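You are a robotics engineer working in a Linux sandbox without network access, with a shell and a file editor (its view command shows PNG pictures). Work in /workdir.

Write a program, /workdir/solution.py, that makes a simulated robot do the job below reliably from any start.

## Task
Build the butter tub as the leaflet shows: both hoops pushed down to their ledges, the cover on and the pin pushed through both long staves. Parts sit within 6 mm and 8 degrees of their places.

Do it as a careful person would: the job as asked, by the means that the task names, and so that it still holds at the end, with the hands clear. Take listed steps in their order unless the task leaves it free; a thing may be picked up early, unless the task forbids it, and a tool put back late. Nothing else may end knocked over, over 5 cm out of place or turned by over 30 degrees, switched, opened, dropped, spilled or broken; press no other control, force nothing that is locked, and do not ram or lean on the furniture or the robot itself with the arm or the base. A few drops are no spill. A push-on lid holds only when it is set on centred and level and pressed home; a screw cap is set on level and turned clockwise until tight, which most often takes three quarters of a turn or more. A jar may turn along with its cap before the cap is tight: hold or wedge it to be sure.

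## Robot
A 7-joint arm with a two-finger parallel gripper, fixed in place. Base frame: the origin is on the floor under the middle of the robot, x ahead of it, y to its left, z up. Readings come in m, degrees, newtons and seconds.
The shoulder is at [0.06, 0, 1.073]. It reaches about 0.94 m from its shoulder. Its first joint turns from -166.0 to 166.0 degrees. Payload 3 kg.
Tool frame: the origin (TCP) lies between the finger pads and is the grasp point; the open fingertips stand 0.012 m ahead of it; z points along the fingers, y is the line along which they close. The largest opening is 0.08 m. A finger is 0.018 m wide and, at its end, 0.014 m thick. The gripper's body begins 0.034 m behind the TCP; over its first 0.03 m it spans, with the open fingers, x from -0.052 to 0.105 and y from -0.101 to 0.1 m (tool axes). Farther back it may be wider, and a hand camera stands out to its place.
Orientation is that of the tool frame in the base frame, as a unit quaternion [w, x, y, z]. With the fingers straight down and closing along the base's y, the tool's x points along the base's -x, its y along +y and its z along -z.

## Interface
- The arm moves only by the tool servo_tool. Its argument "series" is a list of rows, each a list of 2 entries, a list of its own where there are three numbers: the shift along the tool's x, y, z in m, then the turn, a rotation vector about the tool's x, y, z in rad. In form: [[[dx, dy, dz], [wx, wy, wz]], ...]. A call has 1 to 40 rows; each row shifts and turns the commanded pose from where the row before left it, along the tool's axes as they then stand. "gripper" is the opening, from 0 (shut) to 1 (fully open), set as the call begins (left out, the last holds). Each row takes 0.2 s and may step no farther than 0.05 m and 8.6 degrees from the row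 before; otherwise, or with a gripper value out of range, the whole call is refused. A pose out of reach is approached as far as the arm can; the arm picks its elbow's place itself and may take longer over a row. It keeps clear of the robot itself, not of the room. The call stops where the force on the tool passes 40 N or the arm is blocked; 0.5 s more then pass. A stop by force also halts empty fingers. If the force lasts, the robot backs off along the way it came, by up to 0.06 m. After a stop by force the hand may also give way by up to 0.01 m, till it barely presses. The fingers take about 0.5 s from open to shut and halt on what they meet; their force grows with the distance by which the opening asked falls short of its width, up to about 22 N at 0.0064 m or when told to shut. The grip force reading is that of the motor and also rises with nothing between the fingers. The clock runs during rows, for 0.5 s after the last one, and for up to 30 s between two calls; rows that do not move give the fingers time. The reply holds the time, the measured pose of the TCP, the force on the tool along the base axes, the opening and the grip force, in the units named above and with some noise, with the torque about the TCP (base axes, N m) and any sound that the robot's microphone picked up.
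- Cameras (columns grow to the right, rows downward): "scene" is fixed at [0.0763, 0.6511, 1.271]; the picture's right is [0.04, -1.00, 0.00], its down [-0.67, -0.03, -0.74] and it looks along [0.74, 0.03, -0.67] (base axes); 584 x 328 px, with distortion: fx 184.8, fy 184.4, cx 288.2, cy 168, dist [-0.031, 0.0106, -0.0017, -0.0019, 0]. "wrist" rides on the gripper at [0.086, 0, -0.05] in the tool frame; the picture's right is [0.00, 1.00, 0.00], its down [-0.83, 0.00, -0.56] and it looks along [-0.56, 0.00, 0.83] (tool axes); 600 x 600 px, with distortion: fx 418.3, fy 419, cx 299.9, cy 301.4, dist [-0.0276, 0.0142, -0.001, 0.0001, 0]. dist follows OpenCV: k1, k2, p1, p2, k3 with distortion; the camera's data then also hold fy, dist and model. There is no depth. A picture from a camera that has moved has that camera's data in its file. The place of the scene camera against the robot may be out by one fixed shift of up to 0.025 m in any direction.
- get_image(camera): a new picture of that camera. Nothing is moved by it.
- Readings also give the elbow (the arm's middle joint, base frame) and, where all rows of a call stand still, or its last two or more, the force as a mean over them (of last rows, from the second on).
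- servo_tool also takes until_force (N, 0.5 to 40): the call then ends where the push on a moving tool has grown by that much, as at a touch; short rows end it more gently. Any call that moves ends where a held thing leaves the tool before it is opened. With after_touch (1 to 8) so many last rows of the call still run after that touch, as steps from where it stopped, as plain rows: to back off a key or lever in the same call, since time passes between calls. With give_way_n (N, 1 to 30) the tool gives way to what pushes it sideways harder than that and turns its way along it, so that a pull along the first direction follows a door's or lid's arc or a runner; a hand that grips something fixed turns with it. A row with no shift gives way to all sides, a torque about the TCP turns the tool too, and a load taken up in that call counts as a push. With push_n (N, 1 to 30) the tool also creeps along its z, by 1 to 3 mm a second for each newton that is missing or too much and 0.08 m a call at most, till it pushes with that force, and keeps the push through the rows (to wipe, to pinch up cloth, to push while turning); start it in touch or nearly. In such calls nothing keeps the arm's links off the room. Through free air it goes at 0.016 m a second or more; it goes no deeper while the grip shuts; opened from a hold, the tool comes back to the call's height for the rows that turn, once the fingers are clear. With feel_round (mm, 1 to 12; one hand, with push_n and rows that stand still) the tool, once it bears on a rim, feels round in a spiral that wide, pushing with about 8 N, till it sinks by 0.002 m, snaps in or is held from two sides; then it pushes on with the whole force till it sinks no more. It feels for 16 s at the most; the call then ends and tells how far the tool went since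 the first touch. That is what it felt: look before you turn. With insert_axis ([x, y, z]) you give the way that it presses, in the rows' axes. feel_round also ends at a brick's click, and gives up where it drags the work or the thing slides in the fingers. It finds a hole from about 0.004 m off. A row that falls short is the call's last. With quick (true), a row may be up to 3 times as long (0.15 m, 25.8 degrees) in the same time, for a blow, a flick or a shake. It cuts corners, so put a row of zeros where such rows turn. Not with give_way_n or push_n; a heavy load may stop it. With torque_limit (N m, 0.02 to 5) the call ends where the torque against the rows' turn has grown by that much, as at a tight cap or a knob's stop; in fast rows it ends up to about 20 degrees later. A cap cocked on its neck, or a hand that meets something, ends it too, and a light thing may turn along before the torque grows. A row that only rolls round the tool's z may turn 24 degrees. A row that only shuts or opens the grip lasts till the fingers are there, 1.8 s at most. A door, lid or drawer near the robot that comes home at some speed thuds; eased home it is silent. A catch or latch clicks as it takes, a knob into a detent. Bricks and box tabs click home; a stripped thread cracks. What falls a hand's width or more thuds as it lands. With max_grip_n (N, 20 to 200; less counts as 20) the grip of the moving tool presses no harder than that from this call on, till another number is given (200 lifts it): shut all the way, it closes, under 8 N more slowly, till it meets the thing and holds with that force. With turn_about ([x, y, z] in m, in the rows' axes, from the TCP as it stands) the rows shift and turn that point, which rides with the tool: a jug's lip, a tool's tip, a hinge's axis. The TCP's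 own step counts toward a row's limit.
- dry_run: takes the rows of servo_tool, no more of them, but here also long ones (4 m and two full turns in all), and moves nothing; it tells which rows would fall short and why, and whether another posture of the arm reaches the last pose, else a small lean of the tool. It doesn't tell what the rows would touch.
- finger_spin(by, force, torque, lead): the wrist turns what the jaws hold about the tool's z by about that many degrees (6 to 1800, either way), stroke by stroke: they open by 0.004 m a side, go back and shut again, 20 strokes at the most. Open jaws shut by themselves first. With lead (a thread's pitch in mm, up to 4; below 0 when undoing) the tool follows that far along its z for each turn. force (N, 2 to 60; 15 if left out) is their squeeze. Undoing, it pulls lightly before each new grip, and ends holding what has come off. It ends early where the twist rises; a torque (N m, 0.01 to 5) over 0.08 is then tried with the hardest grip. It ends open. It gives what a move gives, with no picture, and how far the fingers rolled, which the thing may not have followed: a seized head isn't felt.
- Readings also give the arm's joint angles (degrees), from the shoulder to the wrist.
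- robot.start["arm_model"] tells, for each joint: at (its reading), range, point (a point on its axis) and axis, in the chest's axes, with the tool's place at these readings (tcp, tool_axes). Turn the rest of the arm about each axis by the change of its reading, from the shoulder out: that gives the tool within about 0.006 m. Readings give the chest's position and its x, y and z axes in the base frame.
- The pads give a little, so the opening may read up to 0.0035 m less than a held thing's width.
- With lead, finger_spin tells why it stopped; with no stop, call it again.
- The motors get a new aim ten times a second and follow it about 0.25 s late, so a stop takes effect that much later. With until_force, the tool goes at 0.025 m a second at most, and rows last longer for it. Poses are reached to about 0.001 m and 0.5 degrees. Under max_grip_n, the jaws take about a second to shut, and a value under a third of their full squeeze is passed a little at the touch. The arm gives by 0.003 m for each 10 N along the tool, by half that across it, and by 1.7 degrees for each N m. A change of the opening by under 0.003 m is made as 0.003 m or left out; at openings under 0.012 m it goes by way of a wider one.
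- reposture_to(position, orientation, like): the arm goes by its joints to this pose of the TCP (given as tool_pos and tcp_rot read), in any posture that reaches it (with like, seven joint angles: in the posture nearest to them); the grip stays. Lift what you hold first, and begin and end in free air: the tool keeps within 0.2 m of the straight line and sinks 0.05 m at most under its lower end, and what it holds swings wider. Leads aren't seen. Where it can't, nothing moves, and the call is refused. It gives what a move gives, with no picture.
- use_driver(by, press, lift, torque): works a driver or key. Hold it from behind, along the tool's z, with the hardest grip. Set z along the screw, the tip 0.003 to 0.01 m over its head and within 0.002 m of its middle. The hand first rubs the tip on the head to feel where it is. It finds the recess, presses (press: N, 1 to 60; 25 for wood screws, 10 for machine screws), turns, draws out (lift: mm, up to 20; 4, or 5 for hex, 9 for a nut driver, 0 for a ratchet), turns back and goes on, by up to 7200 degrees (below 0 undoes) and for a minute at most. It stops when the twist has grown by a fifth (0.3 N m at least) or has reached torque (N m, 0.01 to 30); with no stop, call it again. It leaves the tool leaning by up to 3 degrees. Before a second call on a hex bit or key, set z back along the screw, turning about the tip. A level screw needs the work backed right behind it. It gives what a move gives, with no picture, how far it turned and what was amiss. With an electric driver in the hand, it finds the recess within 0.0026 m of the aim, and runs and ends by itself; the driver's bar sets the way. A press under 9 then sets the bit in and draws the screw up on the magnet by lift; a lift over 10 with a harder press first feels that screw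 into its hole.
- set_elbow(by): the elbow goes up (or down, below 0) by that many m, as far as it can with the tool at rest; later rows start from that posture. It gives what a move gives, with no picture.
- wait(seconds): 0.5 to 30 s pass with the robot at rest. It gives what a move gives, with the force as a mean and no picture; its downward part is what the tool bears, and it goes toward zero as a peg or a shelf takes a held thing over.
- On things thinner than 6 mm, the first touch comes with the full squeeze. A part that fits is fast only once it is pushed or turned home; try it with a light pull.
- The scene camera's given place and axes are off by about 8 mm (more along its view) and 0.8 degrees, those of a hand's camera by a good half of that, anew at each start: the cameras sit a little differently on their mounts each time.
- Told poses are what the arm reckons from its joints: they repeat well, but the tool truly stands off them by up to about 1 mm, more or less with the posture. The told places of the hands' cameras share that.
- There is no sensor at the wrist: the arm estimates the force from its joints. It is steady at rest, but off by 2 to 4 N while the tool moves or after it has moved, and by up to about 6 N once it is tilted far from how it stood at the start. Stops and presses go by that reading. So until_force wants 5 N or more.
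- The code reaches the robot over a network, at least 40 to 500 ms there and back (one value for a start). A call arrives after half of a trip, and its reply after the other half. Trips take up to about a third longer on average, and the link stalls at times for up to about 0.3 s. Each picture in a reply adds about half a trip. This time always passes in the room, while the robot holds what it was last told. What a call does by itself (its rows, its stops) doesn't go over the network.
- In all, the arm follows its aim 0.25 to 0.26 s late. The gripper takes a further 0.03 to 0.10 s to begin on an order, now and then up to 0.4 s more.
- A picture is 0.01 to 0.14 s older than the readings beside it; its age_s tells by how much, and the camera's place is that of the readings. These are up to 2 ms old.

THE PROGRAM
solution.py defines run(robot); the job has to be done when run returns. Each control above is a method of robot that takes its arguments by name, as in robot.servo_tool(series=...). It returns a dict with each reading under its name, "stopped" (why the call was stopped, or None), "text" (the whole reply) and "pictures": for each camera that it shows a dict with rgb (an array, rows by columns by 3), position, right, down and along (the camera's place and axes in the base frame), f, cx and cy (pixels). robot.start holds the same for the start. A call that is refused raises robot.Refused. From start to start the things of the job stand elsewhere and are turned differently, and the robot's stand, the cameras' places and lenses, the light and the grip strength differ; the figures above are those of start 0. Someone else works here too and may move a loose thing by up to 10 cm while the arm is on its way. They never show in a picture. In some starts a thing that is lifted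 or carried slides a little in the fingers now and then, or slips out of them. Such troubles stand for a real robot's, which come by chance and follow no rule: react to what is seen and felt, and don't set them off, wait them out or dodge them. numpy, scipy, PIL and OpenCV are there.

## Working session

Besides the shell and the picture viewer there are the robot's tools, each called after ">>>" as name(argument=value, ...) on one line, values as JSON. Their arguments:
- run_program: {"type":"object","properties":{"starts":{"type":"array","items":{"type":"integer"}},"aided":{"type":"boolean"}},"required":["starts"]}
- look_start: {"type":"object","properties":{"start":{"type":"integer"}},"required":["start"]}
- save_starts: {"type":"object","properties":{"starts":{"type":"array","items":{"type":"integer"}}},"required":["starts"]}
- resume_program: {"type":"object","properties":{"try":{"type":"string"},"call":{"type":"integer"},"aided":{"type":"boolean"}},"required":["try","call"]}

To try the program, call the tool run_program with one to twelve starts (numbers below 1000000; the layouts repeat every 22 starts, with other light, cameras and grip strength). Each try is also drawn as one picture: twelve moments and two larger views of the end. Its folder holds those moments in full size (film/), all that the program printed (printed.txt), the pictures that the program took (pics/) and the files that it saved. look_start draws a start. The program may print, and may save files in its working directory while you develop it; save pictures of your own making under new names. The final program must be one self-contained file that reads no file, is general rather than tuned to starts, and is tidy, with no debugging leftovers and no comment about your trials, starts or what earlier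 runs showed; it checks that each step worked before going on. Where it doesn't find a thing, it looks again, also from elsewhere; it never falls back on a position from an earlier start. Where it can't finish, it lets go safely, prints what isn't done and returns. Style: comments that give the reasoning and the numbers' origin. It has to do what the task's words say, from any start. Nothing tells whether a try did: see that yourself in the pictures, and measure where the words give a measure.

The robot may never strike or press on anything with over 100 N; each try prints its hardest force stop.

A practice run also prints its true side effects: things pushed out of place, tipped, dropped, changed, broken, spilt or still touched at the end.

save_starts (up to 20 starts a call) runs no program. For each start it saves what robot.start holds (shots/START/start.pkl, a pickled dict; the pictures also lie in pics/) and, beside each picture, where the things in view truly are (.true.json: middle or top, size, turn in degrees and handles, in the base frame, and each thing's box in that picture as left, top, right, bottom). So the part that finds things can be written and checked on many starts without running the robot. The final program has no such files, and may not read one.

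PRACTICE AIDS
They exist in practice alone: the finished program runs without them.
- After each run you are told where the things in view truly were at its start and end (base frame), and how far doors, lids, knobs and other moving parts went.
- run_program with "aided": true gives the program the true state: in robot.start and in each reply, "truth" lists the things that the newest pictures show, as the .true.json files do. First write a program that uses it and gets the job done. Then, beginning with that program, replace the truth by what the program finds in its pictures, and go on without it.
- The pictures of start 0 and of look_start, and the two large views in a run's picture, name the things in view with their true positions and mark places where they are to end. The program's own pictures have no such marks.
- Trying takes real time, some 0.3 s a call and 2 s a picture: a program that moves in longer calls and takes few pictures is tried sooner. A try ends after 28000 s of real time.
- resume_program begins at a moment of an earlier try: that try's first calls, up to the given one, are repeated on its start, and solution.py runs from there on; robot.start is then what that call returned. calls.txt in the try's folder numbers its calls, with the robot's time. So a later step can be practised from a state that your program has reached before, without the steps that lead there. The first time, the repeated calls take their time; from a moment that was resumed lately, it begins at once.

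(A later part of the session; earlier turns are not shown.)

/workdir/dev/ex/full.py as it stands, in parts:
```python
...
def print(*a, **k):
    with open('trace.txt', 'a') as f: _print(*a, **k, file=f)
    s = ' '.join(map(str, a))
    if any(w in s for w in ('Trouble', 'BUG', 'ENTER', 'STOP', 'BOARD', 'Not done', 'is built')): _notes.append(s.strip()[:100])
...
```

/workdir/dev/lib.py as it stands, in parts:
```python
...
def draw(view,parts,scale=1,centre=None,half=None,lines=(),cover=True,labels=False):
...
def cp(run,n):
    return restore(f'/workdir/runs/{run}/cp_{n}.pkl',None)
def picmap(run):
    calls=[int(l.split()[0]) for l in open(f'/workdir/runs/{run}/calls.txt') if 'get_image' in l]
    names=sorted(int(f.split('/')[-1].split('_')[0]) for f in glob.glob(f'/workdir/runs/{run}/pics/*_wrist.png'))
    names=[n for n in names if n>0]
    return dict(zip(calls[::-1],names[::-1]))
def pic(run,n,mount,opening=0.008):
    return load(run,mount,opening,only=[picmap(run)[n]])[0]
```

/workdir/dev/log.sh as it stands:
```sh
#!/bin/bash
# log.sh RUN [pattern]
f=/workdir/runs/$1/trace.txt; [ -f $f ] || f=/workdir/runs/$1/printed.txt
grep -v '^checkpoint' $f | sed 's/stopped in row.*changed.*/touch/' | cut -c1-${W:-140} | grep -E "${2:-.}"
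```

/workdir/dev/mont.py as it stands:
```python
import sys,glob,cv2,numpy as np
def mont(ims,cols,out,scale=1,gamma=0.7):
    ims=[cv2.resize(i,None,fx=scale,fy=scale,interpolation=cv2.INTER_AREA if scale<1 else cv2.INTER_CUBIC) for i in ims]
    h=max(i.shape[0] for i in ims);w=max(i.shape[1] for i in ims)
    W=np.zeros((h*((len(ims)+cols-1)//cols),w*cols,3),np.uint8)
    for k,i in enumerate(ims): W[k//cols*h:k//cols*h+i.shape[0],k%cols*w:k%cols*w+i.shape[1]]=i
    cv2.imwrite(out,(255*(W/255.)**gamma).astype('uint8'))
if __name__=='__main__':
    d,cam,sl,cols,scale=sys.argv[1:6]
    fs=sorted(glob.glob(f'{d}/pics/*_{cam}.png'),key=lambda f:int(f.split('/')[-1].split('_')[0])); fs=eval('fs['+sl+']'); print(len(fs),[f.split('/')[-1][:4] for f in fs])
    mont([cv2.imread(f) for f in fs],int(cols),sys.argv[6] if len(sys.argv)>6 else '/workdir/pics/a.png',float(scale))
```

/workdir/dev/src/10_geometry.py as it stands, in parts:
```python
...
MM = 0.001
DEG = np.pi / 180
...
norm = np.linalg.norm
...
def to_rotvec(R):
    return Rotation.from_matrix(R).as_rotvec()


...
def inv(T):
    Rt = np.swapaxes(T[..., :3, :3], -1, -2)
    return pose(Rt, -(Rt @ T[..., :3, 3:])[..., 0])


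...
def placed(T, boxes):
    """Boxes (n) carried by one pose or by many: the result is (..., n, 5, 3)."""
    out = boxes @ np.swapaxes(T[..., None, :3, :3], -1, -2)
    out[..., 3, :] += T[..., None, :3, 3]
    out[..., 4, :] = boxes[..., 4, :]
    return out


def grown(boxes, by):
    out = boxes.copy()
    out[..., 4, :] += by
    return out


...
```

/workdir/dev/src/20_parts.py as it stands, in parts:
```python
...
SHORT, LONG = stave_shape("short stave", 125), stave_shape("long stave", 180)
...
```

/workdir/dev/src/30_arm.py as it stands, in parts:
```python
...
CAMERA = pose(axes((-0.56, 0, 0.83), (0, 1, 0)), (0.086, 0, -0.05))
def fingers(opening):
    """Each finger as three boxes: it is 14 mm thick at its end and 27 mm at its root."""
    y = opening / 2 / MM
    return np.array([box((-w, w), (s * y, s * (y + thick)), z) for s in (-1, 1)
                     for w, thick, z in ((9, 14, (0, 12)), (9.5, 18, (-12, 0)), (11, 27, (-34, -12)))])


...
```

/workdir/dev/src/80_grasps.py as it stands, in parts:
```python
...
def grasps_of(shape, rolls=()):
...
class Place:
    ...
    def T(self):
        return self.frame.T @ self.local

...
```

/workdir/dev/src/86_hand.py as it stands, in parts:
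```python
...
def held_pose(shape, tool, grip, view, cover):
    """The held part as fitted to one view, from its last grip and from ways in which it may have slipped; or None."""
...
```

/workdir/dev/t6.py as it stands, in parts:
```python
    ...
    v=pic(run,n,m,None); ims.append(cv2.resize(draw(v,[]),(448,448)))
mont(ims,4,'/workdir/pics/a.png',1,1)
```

```bash
cd /workdir/dev; W=260 ./log.sh 038_start16
```

```text
CAL [-0.7 -0.6 -4.9] [ 0.13 -0.22  0.01] [ 0.    0.1  -0.01  0.01  0.    0.01  0.01] [0.4533 0.3954 0.7292] s0.80 0.72
CAL [-0.9 -1.  -5.5] [ 0.07 -0.22 -0.06] [0.   0.05 0.05 0.   0.06 0.04 0.01] [0.4528 0.396  0.7302] s0.78 0.66
[90 t98 c40] SEARCH 26 missing {'long stave': -1, 'short stave': 1} strays 0 UNSEEN [('short stave', [-432.0, -165.0, 5.0], 103), ('address label', [709.0, 80.0, 65.0], 0), ('pasta box', [699.0, -60.0, 20.0], 0), ('wrapped cheese', [680.0, -155.0, 10.0], 0)] U
   update short stave True s0.88 6 [-0.  -0.1 -0.2] [-0.   0.1  0. ]
   update short stave True s0.78 6 [-0.3 -0.2 -0.2] [-0.   0.1  1. ]
   update short stave True s0.87 3 [ 0.  -0.1  0.1] [-0.1 -0.1  0.1]
   update long stave True s0.80 6 [ 0.2  0.  -0.1] [-0.1  0.   0.6]
   update long stave True s0.79 6 [-0.1 -0.  -0.2] [ 0.  -0.  -0.1]
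   update long stave False s0.79 6 [0. 0. 0.] [-0. -0.  0.]
[114 t153 c43] SEARCH 7 missing {} strays 0 UNSEEN [] UNTRUE []
[114 t153 c44] MOVE short stave (-110,-40,63) up [0. 0. 1.] -> None (-265,-135,62) c1.5
   update short stave True s0.78 2 [-0.1 -0.1 -0.2] [-0.   0.1  0. ]
  take w11 at [ 6.  0. 96.] way [ 0.  0. -1.] down -1.00 
   glance [ 0.1 -0.1 -0. ]
   held s0.79   [131 t179 c45] in hand gap 10.0 True [-1.5 -0.3 -0.4] [-0.2  0.8 -0.4]
  [132 t180 c45] STOP servo_tool [-1.1 -0.1  0. ] stopped in row 2: the held thing left the tool; the commanded pose is now the measured one
   tub True s0.69 [ 0.   0.1 -0. ] [0.  0.  0.1]
   tub True s0.69 [-0.  0. -0.] [ 0.  0. -0.]
  TUB doubt [] 
   update light hoop True s0.78 4 [ 0.   0.  -0.2] [-0.1  0.1  0. ]
   update short stave True s0.88 6 [-0.1 -0.2 -0. ] [-0.  -0.2  0.4]
   update short stave True s0.88 3 [ 0.6 -0.2 -0. ] [-0.1 -0.4 -1. ]
   update short stave True s0.76 6 [0.  0.  0.1] [-0.  -0.  -0.4]
   update short stave True s0.81 4 [ 0.2  0.3 -0.1] [0.2 0.  0.5]
   update pin True s0.84 6 [-0.3  0.  -0. ] [-0.  -0.  -1.5]
[160 t208 c49] SEARCH 7 missing {} strays 0 UNSEEN [] UNTRUE []
[160 t208 c49] Trouble: the short stave slipped out of the fingers
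[160 t208 c50] MOVE short stave (-68,-8,37) up [0.96 0.09 0.26] -> None (-320,5,62) c2.1
   update short stave True s0.83 2 [-0.1  0.3  0. ] [ 0.  -0.1 -0.4]
  take w40 at [13.  0. 93.] way [-0.57  0.   -0.82] down -0.77 
   glance [-0.1  0.   0.1]
   held s0.77   [178 t235 c50] in hand gap 39.0 True [ 0.5 -0.5  0.2] [-0.4  0.3 -0.1]
   held s0.70   [182 t242 c50] in hand gap 39.0 True [ 0.5  0.4 -0.6] [-0.1  0.1  0.1]
   feel short 1.6 F [0.2 0.6 2.1] touch
[185 t249 c51] MOVE short stave (45,-111,6) up [-0.99  0.07 -0.07] -> None (-265,5,62) c3.5
   update short stave True s0.69 2 [-0.2  0.1 -0.1] [-0.   0.2  0.6]
[192 t259 c52] Trouble: seen closely, the short stave cannot be taken as planned
[192 t259 c53] MOVE short stave (45,-111,6) up [-0.99  0.08 -0.07] -> None (165,-150,6) c4.6
   update short stave True s0.69 2 [-0.  0. -0.] [0. 0. 0.]
  take w38 at [ -7.   0. 105.] way [0.98 0.   0.21] down -0.99 shallow
   glance [-0.  -0.1  0.2]
   held s0.94   [204 t277 c54] in hand gap 36.0 True [-0.2  0.4 -0.5] [-0.4  1.  -4.5]
   held s0.82   [208 t282 c54] in hand gap 35.8 True [ 0.9 -0.6  0.1] [0.1 0.1 0.4]
   feel short 3.4 F [-0.5  0.2  0.9] touch
[211 t291 c55] MOVE long stave (-470,-149,3) up [-0.92  0.38 -0.09] -> 5 (-64,-0,95) c2.3
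   update long stave True s0.86 2 [-0.1 -0.5 -0.2] [-0.2  0.  -0.1]
  take w36 at [ -3.   3. 153.] way [ 0.88 -0.32 -0.34] down -0.91 shallow
   glance [-0. -0.  0.]
   held s0.87   [229 t317 c55] in hand gap 35.0 True [0.1 0.2 0.1] [ 0.1 -0.  -0. ]
   held s0.85   [235 t325 c56] in hand gap 35.0 True [-0.6 -0.3  0.3] [ 0. -0.  0.]
   tub True s0.69 [0. 0. 0.] [0. 0. 0.]
   feel short 4.0 F [-0.9 -1.7  2.8] touch
   tub True s0.58 [-0.  0.  0.] [0.  0.  0.1]
   tub True s0.68 [-0.  0.  0.] [ 0.  0. -0.]
  TUB doubt [] 5:0.64(-1.1,0.3)
[250 t348 c58] MOVE short stave (-368,152,11) up [ 0.83 -0.55 -0.09] -> None (290,25,7) c5.0
   update short stave True s0.80 2 [-0.   0.1  0. ] [ 0.   0.  -0.3]
  take w40 at [19. -1. 65.] way [-0.97  0.09  0.21] down -0.88 shallow
   glance [ 0.1 -0.  -0.1]
   feel short 1.4 F [-0.8  0.1  2.9] touch
   held s0.82   [269 t377 c59] in hand gap 38.6 True [1.2 2.9 0.8] [-0.1 -0.2 -2.5]
  [271 t381 c59] STOP reposture_to [-0.2  0.6  1.8] the held thing left the tool; the commanded pose is now the measured one
   update short stave True s0.86 6 [ 0.1  0.3 -0. ] [ 0.1  0.1 -0.8]
   update short stave True s0.81 5 [-0.1  0.1  0. ] [0.1 0.3 0.3]
   update short stave True s0.85 6 [-1.1  1.2 -0.7] [9.7 0.6 1.2]
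   update long stave True s0.83 6 [-0.2 -2.9  0.3] [-0.5  0.2  8.1]
   update short stave True s0.70 5 [ 0.4  0.  -0.4] [ 0.1 -0.3 -0.3]
[301 t412 c62] SEARCH 7 missing {} strays 0 UNSEEN [('short stave', [-501.0, -116.0, -3.0], 90), ('paddle', [-203.0, 513.0, 79.0], 0)] UNTRUE []
[301 t412 c62] Trouble: the short stave slipped out of the fingers
[301 t412 c63] MOVE short stave (-499,-116,3) up [ 0.92 -0.4   0.  ] -> None (-155,-135,62) c3.0
   update short stave True s0.93 2 [-4.4  6.7  0.3] [  0.3  -0.  -23.8]
  take w38 at [ 14.   0. 108.] way [-1.  0. -0.] down -1.00 shallow
   glance [-0.1  0.1 -0.1]
   held s0.76   [318 t439 c64] in hand gap 36.8 True [0.5 0.7 0.5] [ 0.5 -0.1  0.5]
   held s0.73   [323 t446 c64] in hand gap 36.2 True [-2.3 -1.2  0. ] [-0.2  0.4  7.9]
  [325 t450 c64] STOP reposture_to [-2.7 -1.7 -0.8] the held thing left the tool; the commanded pose is now the measured one
   tub True s0.76 [ 0.1  0.  -0. ] [-0.  0. -0.]
   tub True s0.78 [-0. -0. -0.] [ 0.  0. -0.]
  TUB doubt [] 5:0.73(-1.2,0.2)
   update short stave True s0.85 6 [-0.  -0.2  0. ] [-0.1 -0.   0.5]
   update short stave True s0.81 3 [-0.8  0.1  0.3] [ 0.   0.1 -0.1]
   update short stave True s0.85 4 [-0.1  0.2 -0.1] [ 0.1  0.3 -0.4]
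   update pin True s0.85 6 [ 0.5 -0.6  0.1] [-0.  -0.   0.3]
   update short stave True s0.68 4 [-0.3  0.1  0. ] [ 0.   0.1 -0.2]
[351 t476 c68] SEARCH 7 missing {'short stave': 1} strays 0 UNSEEN [('short stave', [-102.0, -166.0, -723.0], 90)] UNTRUE []
[351 t476 c68] Trouble: the short stave slipped out of the fingers
[351 t476 c70] MOVE short stave (-289,105,5) up [-0.99  0.07 -0.14] -> None (290,25,6) c4.6
   update short stave True s0.81 2 [ 0.6 -0.2 -0. ] [-0.1 -0.4  0.3]
  take w40 at [-3.  0. 74.] way [0.98 0.   0.21] down -0.99 shallow
   glance [0.1 0.2 0.1]
  [371 t507 c70] STOP servo_tool [-0.2  0.2  0. ] stopped in row 1: the held thing left the tool; the commanded pose is now the measured one
   update short stave True s0.83 5 [-0.2  0.3 -0.2] [-0.  -0.  -0.3]
   update short stave True s0.81 6 [ 0.9  0.1 -0.4] [ 0.1 -0.2 -0. ]
   update long stave True s0.82 6 [-0.1  0.3 -0.1] [ 0.2  0.2 -0.4]
   update short stave True s0.71 6 [ 0.4 -0.1 -0. ] [-0.1 -0.   0.4]
   update short stave True s0.73 6 [ 0.1  0.  -0.2] [0.  0.1 0.7]
[398 t541 c74] SEARCH 7 missing {'short stave': 1} strays 0 UNSEEN [('short stave', [-102.0, -166.0, -723.0], 90), ('paddle', [-203.0, 513.0, 79.0], 0), ('hub nut', [-170.0, 545.0, 136.0], 0)] UNTRUE []
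[398 t541 c74] Trouble: the short stave slipped out of the fingers
[398 t541 c76] MOVE short stave (-298,112,5) up [-0.98  0.08 -0.19] -> None (390,-100,6) c4.5
   update short stave True s0.86 2 [0.4 0.1 0.1] [-0.  -0.1 -0.6]
  take w42 at [-0.  0. 24.] way [ 0.98  0.   -0.17] down -0.93 shallow
   glance [ 0.1 -0.  -0.2]
   held s0.96   [418 t574 c76] in hand gap 40.6 True [-0.9 -1.2  1.7] [-0.7 -0.  -1.2]
  [419 t577 c77] STOP servo_tool [-1.3  0.8  0.3] stopped in row 8: the held thing left the tool; the commanded pose is now the measured one
   update short stave True s0.78 6 [ 0.4 -0.2  0.1] [-0.  -0.3  0.3]
   update short stave True s0.83 6 [-0.4 -0.2 -0.1] [-0.1  0.2 -0.1]
   update long stave True s0.88 6 [-0.2 -0.1 -0.1] [-0.1 -0.1  0.6]
   update short stave True s0.91 4 [-0.8  5.7 -1.5] [3.  0.2 0.5]
   update short stave True s0.68 6 [-0.2  0.2  0. ] [ 0.1  0.1 -0.2]
   update short stave True s0.87 6 [-0.1 -0.1  0.2] [ 0.   0.  -0.3]
[444 t605 c80] SEARCH 7 missing {'short stave': 1} strays 0 UNSEEN [('short stave', [-102.0, -166.0, -723.0], 90)] UNTRUE []
[444 t605 c80] Trouble: the short stave slipped out of the fingers
[444 t605 c82] MOVE short stave (-433,-167,5) up [-0.95 -0.22 -0.22] -> None (290,25,6) c4.7
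   update short stave True s0.86 2 [0.6 0.3 0.5] [ 0.1 -0.1 -0.8]
[450 t619 c82] Trouble: seen closely, the short stave cannot be taken as planned
[450 t619 c84] MOVE short stave (-324,-88,21) up [-0.96  0.06  0.26] -> None (-265,-135,62) c2.5
   update short stave True s0.83 2 [-0.2  0.2 -0. ] [0.1 0.1 0.3]
  take w38 at [  1.   0. 111.] way [ 0.86 -0.06 -0.5 ] down -0.96 
   glance [-0.1  0.   0.1]
   held s0.75   [467 t643 c85] in hand gap 37.2 True [-0.1  0.  -0.7] [-0.1 -0.2  0.8]
   held s0.87   [470 t648 c85] in hand gap 37.2 True [0.1 0.1 0.2] [-0.   0.2 -0.1]
   feel short 1.0 F [-2.3 -0.3  2. ] touch
[473 t655 c87] MOVE short stave (-320,6,62) up [-0.  0.  1.] -> None (-265,5,62) c1.8
   update short stave True s0.69 2 [ 0.3 -0.1 -0. ] [-0.  -0.2  0.3]
  take w11 at [ 6.  0. 96.] way [ 0.  0. -1.] down -1.00 
   glance [-0.1 -0.  -0.1]
   held s0.80   [494 t683 c87] in hand gap 10.0 True [-0.9  0.3 -0.5] [-0.4  0.8 -0.3]
   held s0.79   [499 t691 c87] in hand gap 10.0 True [-1.  -0.6  0.5] [ 0.2  0.2 -0. ]
[502 t698 c88] MOVE long stave (-420,69,5) up [-1.    0.07 -0.06] -> None (-320,-135,90) c2.1
   update long stave True s0.88 2 [0.2 0.1 0.4] [ 0.   0.1 -0.6]
  take w40 at [-3.  0. 89.] way [ 0.94  0.   -0.34] down -0.92 shallow
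   glance [ 0.1  0.1 -0.1]
   held s0.82   [521 t721 c89] in hand gap 38.8 True [-0.7  0.4 -0.2] [-0.1  0.2  2.1]
   held s0.31   [526 t728 c89] in hand gap 37.2 True [ 0.2 -0.1 -0. ] [-0.  -0.1  0.7]
   BOARD moved [-0.1  2.3 -0. ] [-0.   0.   0.4]
   feel short 22.9 F [-2.  -0.3  2.1] touch
  [528 t733 c89] ENTER FAILED
   held s0.30   [530 t734 c90] in hand gap 37.2 True [-0.2  0.4 -0.1] [-0.   0.  -1.3]
   feel short 22.8 F [-2.3 -1.1  2.4] touch
  [532 t739 c90] ENTER FAILED
   held s0.30   [535 t740 c90] in hand gap 37.2 True [ 0.3  0.1 -0.3] [-0.   0.1 -1.6]
   feel short 22.6 F [-2.4 -0.5  2.5] touch
  [537 t745 c90] ENTER FAILED
   held s0.34   [540 t747 c91] in hand gap 37.2 True [-0.1  0.2  0.1] [-0.  -0.1  0.1]
   feel short 22.6 F [-2.  -0.7  2.2] touch
  [542 t752 c91] ENTER FAILED
   held s0.37   [544 t753 c91] in hand gap 37.2 True [0.1 0.  0.1] [ 0.1  0.  -0.2]
   feel short 22.9 F [-2.1 -0.5  3.1] touch
  [546 t758 c91] ENTER FAILED
   held s0.37   [548 t758 c92] in hand gap 37.0 True [0.8 0.4 0.2] [ 0.2 -0.3  0.5]
   feel short 22.9 F [-2.  -1.   3.5] touch
  [550 t763 c92] ENTER FAILED
[550 t763 c92] Trouble: the long stave does not go in
   held s0.34   [552 t764 c92] in hand gap 37.0 True [-0.5 -0.5  0.1] [-0.1  0.2  0.1]
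   feel short 23.1 F [-2.6 -0.9  2.5] touch
  [554 t769 c92] ENTER FAILED
   held s0.32   [556 t770 c92] in hand gap 37.0 True [ 1.4  0.8 -0.3] [ 0.1 -0.2  3.3]
   held s0.69   [559 t772 c93] in hand gap 37.0 True [-0.9  0.1  8. ] [-0.4  0.7 -2.2]
   held s0.68   [562 t774 c93] in hand gap 37.0 True [ 0.2 -0.8 -0.2] [-0.1  0.   2.5]
   feel short 30.5 F [-1.5 -0.4  2.1] touch
  [564 t778 c93] ENTER FAILED
   held s0.63   [567 t780 c93] in hand gap 37.0 True [-0.5 -1.4  0.5] [0.  0.2 7.4]
   held s0.85   [570 t782 c93] in hand gap 37.0 True [-1.  -1.5 -7.8] [0. 0. 7.]
[570 t782 c93] Trouble: held as it is, the long stave cannot be put there
[570 t782 c94] Trouble: held as it is, the long stave cannot be put there
   feel short 41.9 F [-5.8 -0.2 22. ] touch
   feel short 13.5 F [ 0.1 -0.1 -0.1] None
   update light hoop True s0.82 5 [-2.3 -2.3  0.4] [ 0.2 -0.   0. ]
   update dark hoop True s0.68 6 [-3.8 -2.5  0.2] [-0.1  0.2  0. ]
   update cover True s0.82 4 [ 1.6  4.5 -0.4] [-0.   0.  -0.4]
   update short stave True s0.85 6 [ 2.6  2.6 -2.9] [ 0.4 -1.5 -4.1]
[602 t832 c97] SEARCH 7 missing {'short stave': 1} strays 0 UNSEEN [('short stave', [-103.0, -168.0, -723.0], 90), ('wrapped cheese', [679.0, -162.0, 10.0], 0), ('pasta box', [699.0, -67.0, 20.0], 0)] UNTRUE []
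   tub True s0.71 [-0.3  0.3  0. ] [-0.  -0.  -0.1]
   tub True s0.71 [ 0. -0. -0.] [-0. -0. -0.]
  TUB doubt [] 5:0.77(-1.1,0.2)
GIVING UP (dev)
GIVING UP (dev)
GIVING UP (dev)
GIVING UP (dev)
GIVING UP (dev)
GIVING UP (dev)
GIVING UP (dev)
GIVING UP (dev)
GIVING UP (dev)
GIVING UP (dev)
GIVING UP (dev)
GIVING UP (dev)
GIVING UP (dev)
GIVING UP (dev)
GIVING UP (dev)
GIVING UP (dev)
GIVING UP (dev)
GIVING UP (dev)
GIVING UP (dev)
GIVING UP (dev)
Not done: the staves, putting the light hoop on, pushing the light hoop down, putting the dark hoop on, pushing the dark hoop down, putting the cover on, putting the pin on.
```

```bash
cd /workdir/dev; W=200 ./log.sh 038_start15 | sed -n '/^\[288/,/^\[396/p'; sed -n '315,328p' /workdir/runs/038_start16/calls.txt | cut -c1-300; ls /workdir/runs/038_start16
```

```text
[288 t476 c60] MOVE long stave (290,-49,6) up [-1.    0.   -0.04] -> None (-210,5,90) c2.2
   update long stave True s0.90 2 [-0.2 -1.1 -0.2] [-0.2  0.3  4. ]
  take w40 at [-3.  1. 71.] way [ 0.94 -0.07 -0.34] down -0.92 shallow
   glance [-0.  -0.2  0. ]
   feel short 1.6 F [ 0.7 -1.4  4.4] None
   held s0.67   [305 t499 c60] in hand gap 39.1 True [0.4 0.6 0.5] [ 0.1  0.  -0.8]
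   held s0.60   [311 t511 c61] in hand gap 39.1 True [-0.6  1.6  1.1] [ -0.2  -0.1 -10.6]
   held s0.62   [314 t514 c61] in hand gap 39.1 True [ 0.5 -0.1 -0. ] [-0.  -0.1 -0. ]
   feel short 21.2 F [ 1.7 -2.1  1.6] touch
  [316 t520 c61] ENTER FAILED
   held s0.65   [318 t521 c61] in hand gap 39.1 True [-0.8  0.9  0.1] [-0.1  0.3 -3.3]
   held s0.60   [321 t524 c61] in hand gap 39.1 True [-0.5  0.   0.3] [-0.   0.  -1.6]
   feel short 25.0 F [ 0.9 -2.6  2.4] touch
  [323 t528 c61] ENTER FAILED
   held s0.59   [326 t530 c62] in hand gap 38.9 True [-0.1 -0.3 -0.1] [0.  0.1 1.1]
   feel short 24.9 F [ 0.3 -2.6  1.5] touch
  [328 t536 c62] ENTER FAILED
   held s0.60   [330 t537 c62] in hand gap 38.9 True [ 0.1 -0.2  0.4] [-0.1  0.1 -0.5]
   feel short 24.4 F [ 2.  -2.1  3. ] touch
  [332 t542 c62] ENTER FAILED
   held s0.61   [334 t543 c62] in hand gap 38.9 True [-0.2  0.  -0.4] [-0.   0.2 -0.1]
   feel short 24.6 F [-0.3 -2.9  1.2] touch
  [336 t548 c62] ENTER FAILED
   held s0.63   [338 t550 c62] in hand gap 38.9 True [ 0.  -0.9 -0.1] [-0.3  0.3  1.4]
   feel short 24.2 F [ 0.2 -3.1  2.1] touch
  [340 t555 c62] ENTER FAILED
[340 t555 c62] Trouble: the long stave does not go in
   held s0.59   [343 t557 c63] in hand gap 38.8 True [ 0.3 -0.8 -0.1] [-0.4  0.1  2.1]
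   held s0.65   [346 t560 c63] in hand gap 38.8 True [ 0.1  0.1 -0. ] [ 0.1 -0.  -0.5]
   feel short 24.1 F [ 1.4 -2.9  1.8] touch
  [348 t565 c63] ENTER FAILED
   held s0.66   [350 t566 c63] in hand gap 38.8 True [-0.1 -0.3  0.2] [-0.2  0.1  0.1]
   feel short 24.0 F [ 0.6 -3.1  1.6] touch
  [352 t571 c63] ENTER FAILED
   held s0.69   [354 t572 c63] in hand gap 38.8 True [-0.4 -0.3  0.1] [-0.1  0.   0.3]
   feel short 24.3 F [ 1.1 -2.4  2.1] touch
  [356 t577 c63] ENTER FAILED
   held s0.62   [358 t578 c63] in hand gap 38.8 True [-0.2  0.3 -0.2] [-0.   0.2 -2.1]
   held s0.69   [361 t580 c63] in hand gap 38.8 True [0.2 0.  0.2] [ 0.  -0.1  1.1]
   feel short 24.1 F [ 0.9 -3.1  0.6] touch
  [363 t586 c63] ENTER FAILED
   held s0.66   [365 t586 c64] in hand gap 38.6 True [-0.8 -0.4 -0.5] [-0.2  0.6 -1.2]
   feel short 23.7 F [ 0.3 -2.1  2.7] touch
  [367 t592 c64] ENTER FAILED
   held s0.66   [369 t593 c64] in hand gap 38.6 True [-0.2 -0.3  0.7] [-0.   0.2  0.3]
   feel short 24.0 F [ 1.1 -2.7  0.7] touch
  [371 t598 c64] ENTER FAILED
[371 t598 c64] Trouble: the long stave does not go in
   held s0.79   [376 t609 c65] in hand gap 38.6 True [ 1.4 -2.1  2.4] [-0.1  0.1 11.8]
   held s0.84   [379 t612 c65] in hand gap 38.6 True [-0.  -1.  -0.2] [-0.1 -0.   5.3]
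   held s0.70   [383 t619 c65] in hand gap 38.6 True [ 0.7  0.1 -0.1] [ 0.1 -0.1 -1.5]
   feel short 2.4 F [-1.2  0.6  2.3] touch
   tub True s0.59 [ 0.3 -0.  -0. ] [ 0.  -0.   0.2]
   tub True s0.60 [0. 0. 0.] [ 0. -0.  0.]
  TUB doubt [] 5:0.75(-1.0,-0.1)
[396 t641 c66] MOVE long stave (-335,76,6) up [-1.    0.   -0.05] -> slide 0 (-327,84,5) cinf
315 436.7 s servo_tool
316 437.9 s servo_tool
317 438.7 s servo_tool
318 438.8 s get_image
319 441.2 s reposture_to
320 443.3 s reposture_to
321 445.5 s servo_tool
322 446.4 s servo_tool
323 446.5 s get_image
324 447.9 s servo_tool
325 449.9 s reposture_to
326 450.8 s servo_tool
327 450.9 s get_image
328 452.0 s servo_tool
calls.txt
cp_114.pkl
cp_160.pkl
cp_185.pkl
cp_192.pkl
cp_211.pkl
cp_250.pkl
cp_301.pkl
cp_351.pkl
cp_398.pkl
cp_444.pkl
cp_450.pkl
cp_473.pkl
cp_502.pkl
cp_611.pkl
film
film.png
pics
printed.txt
q.txt
solution.py
trace.txt
truth.txt
```

```bash
cd /workdir/dev; python - <<'EOF'
from lib import *
ims=[]
for run,cs in (('038_start16',(521,526,562)),('038_start15',(309,314,338))):
    m=picmap(run)
    for c in cs:
        c=min(m,key=lambda k:abs(k-c))
        im=cv2.imread(f'/workdir/runs/{run}/pics/{m[c]:03d}_wrist.png'); cv2.putText(im,f'{run} {c}',(5,25),0,0.8,(0,0,255),2); ims.append(im)
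mont(ims,3,'/workdir/pics/a.png',1,1)
EOF
```

```text
(no output)
```

View /workdir/pics/a.png

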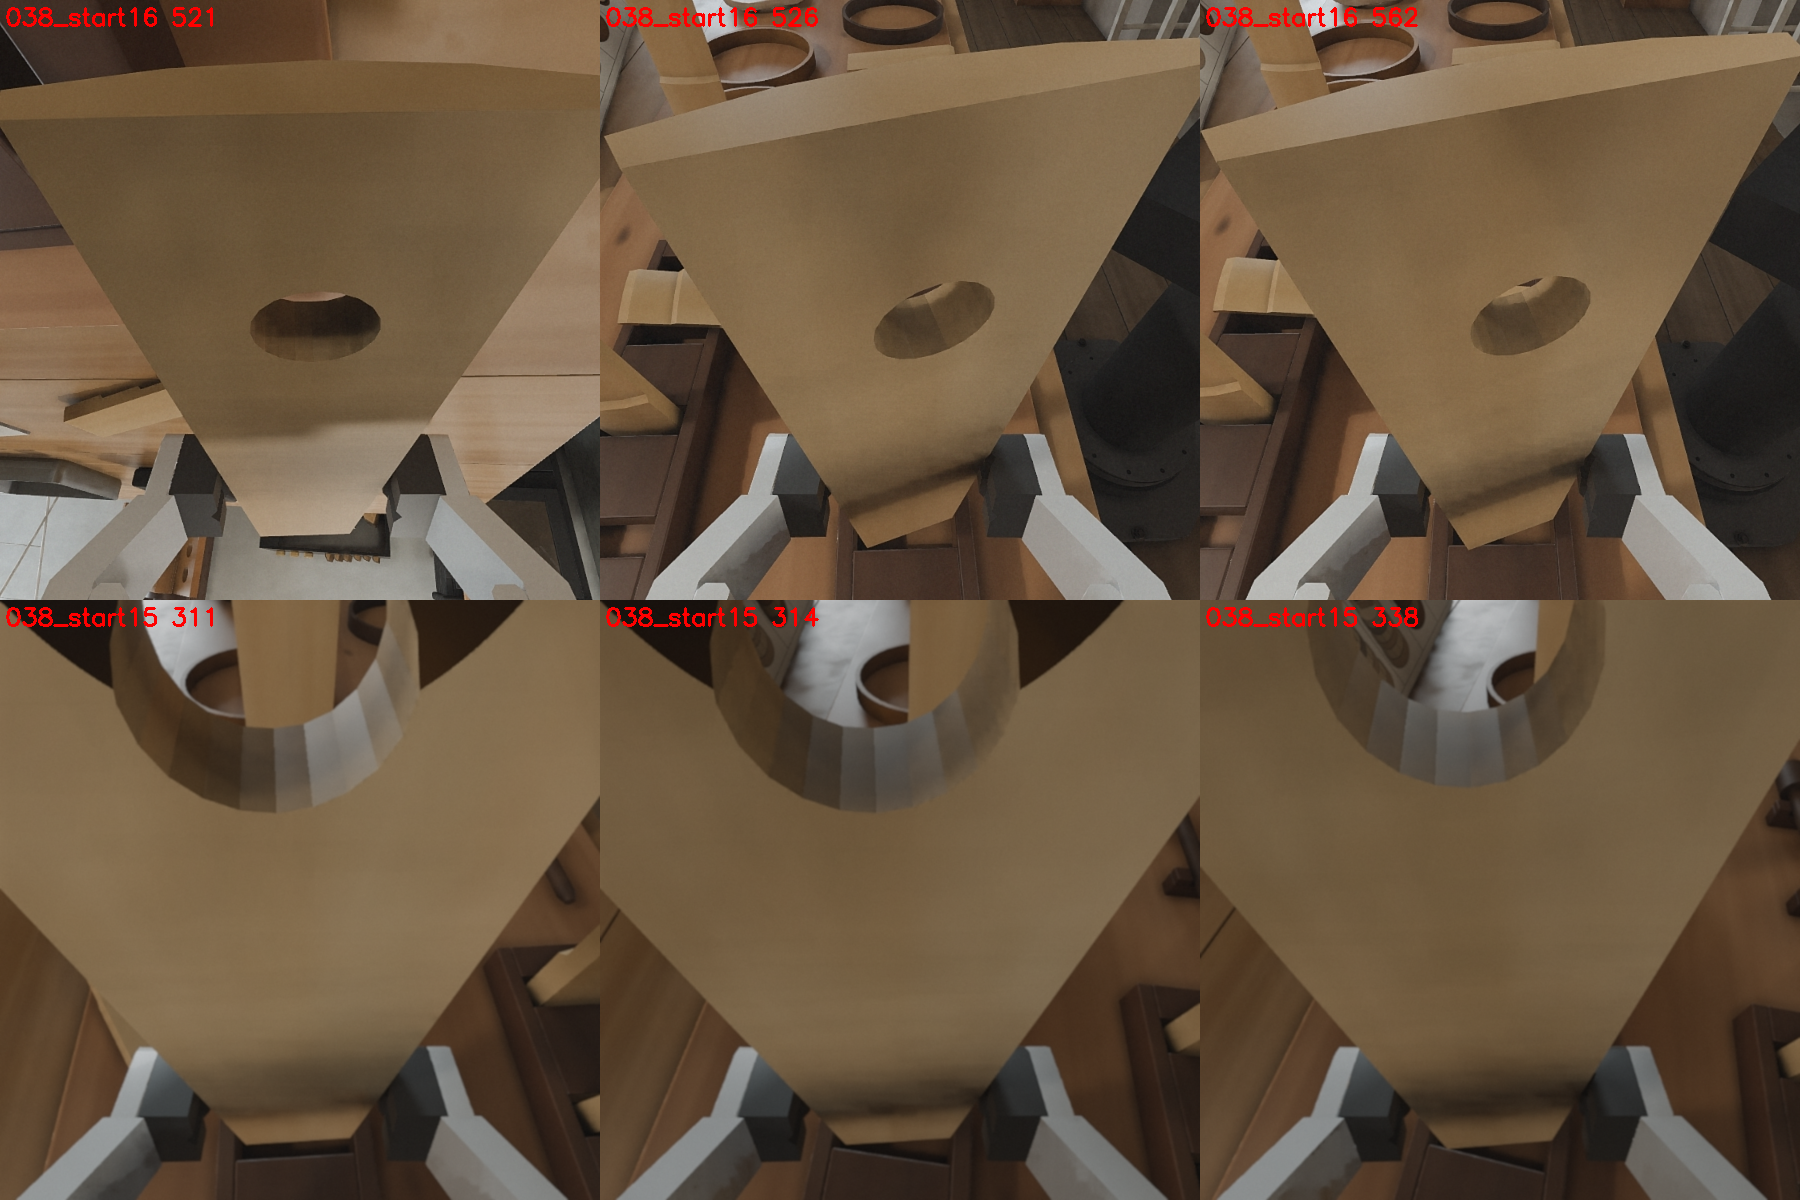

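```bash
cd /workdir/dev; cat > t4.py <<'EOF'
from lib import *
def tool(v): return v.T@inv(CAMERA@v.calibration.mount)
def find_grip(shape,at,way,w,rolls):
    G=grasps_of(shape,rolls); d=norm(G.T[:,:3,3]*1e3-at,axis=1)+30*norm(G.T[:,:3,2]-way,axis=1)
    return [inv(G.T[k]) for k in np.argsort(d)[:2]]
ims=[]
for run,c0,cs,at,way,rolls in (('038_start15',288,(305,311,338),(-3,1,71),(.94,-.07,-.34),(-4,4)),('038_start16',502,(521,526,548),(-3,0,89),(.94,0,-.34),())):
    job=cp(run,c0); grips=find_grip(LONG,at,way,0,rolls); grip=None
    for c in cs:
        v=pic(run,c,job.arm.calibration,None); T=tool(v); cover=placed(T,grown(fingers(0.040),-0.5*MM))
        t0=time.time()
        hs=[held_pose(LONG,T,g,v,cover) for g in ([grip] if grip is not None else grips)]
        h=max(filter(None,hs),key=lambda h:h.score); new=inv(T)@h.T
        if grip is not None: D=inv(grip)@new; print(run,c,'%.2f'%h.score,h.shown,(D[:3,3]*1e3).round(1),(to_rotvec(D[:3,:3])/DEG).round(1),'%.1fs'%(time.time()-t0))
        grip=new
        im=draw(v,[h],cover=False); cv2.putText(im,f'{run} {c} {h.score:.2f}',(5,25),0,0.8,(0,0,255),2); ims.append(im)
mont(ims,3,'/workdir/pics/a.png',1,1)
EOF
python t4.py
```

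```text
038_start15 311 0.77 1375.282298880025 [ 0.1  0.1 -1.4] [-0.1 -0.1 -0.7] 0.2s
038_start15 338 0.72 1520.0088204932347 [-1.2 -0.3  0.3] [-0.3  1.1 -0.2] 0.0s
038_start16 526 0.49 1063.852628590219 [-0.3  0.5  2.1] [-0.3 -0.3 -2.8] 0.4s
038_start16 548 0.49 1830.9151331041885 [ 0.3 -0.4  3. ] [-0.3 -0.4 -0. ] 0.4s
```

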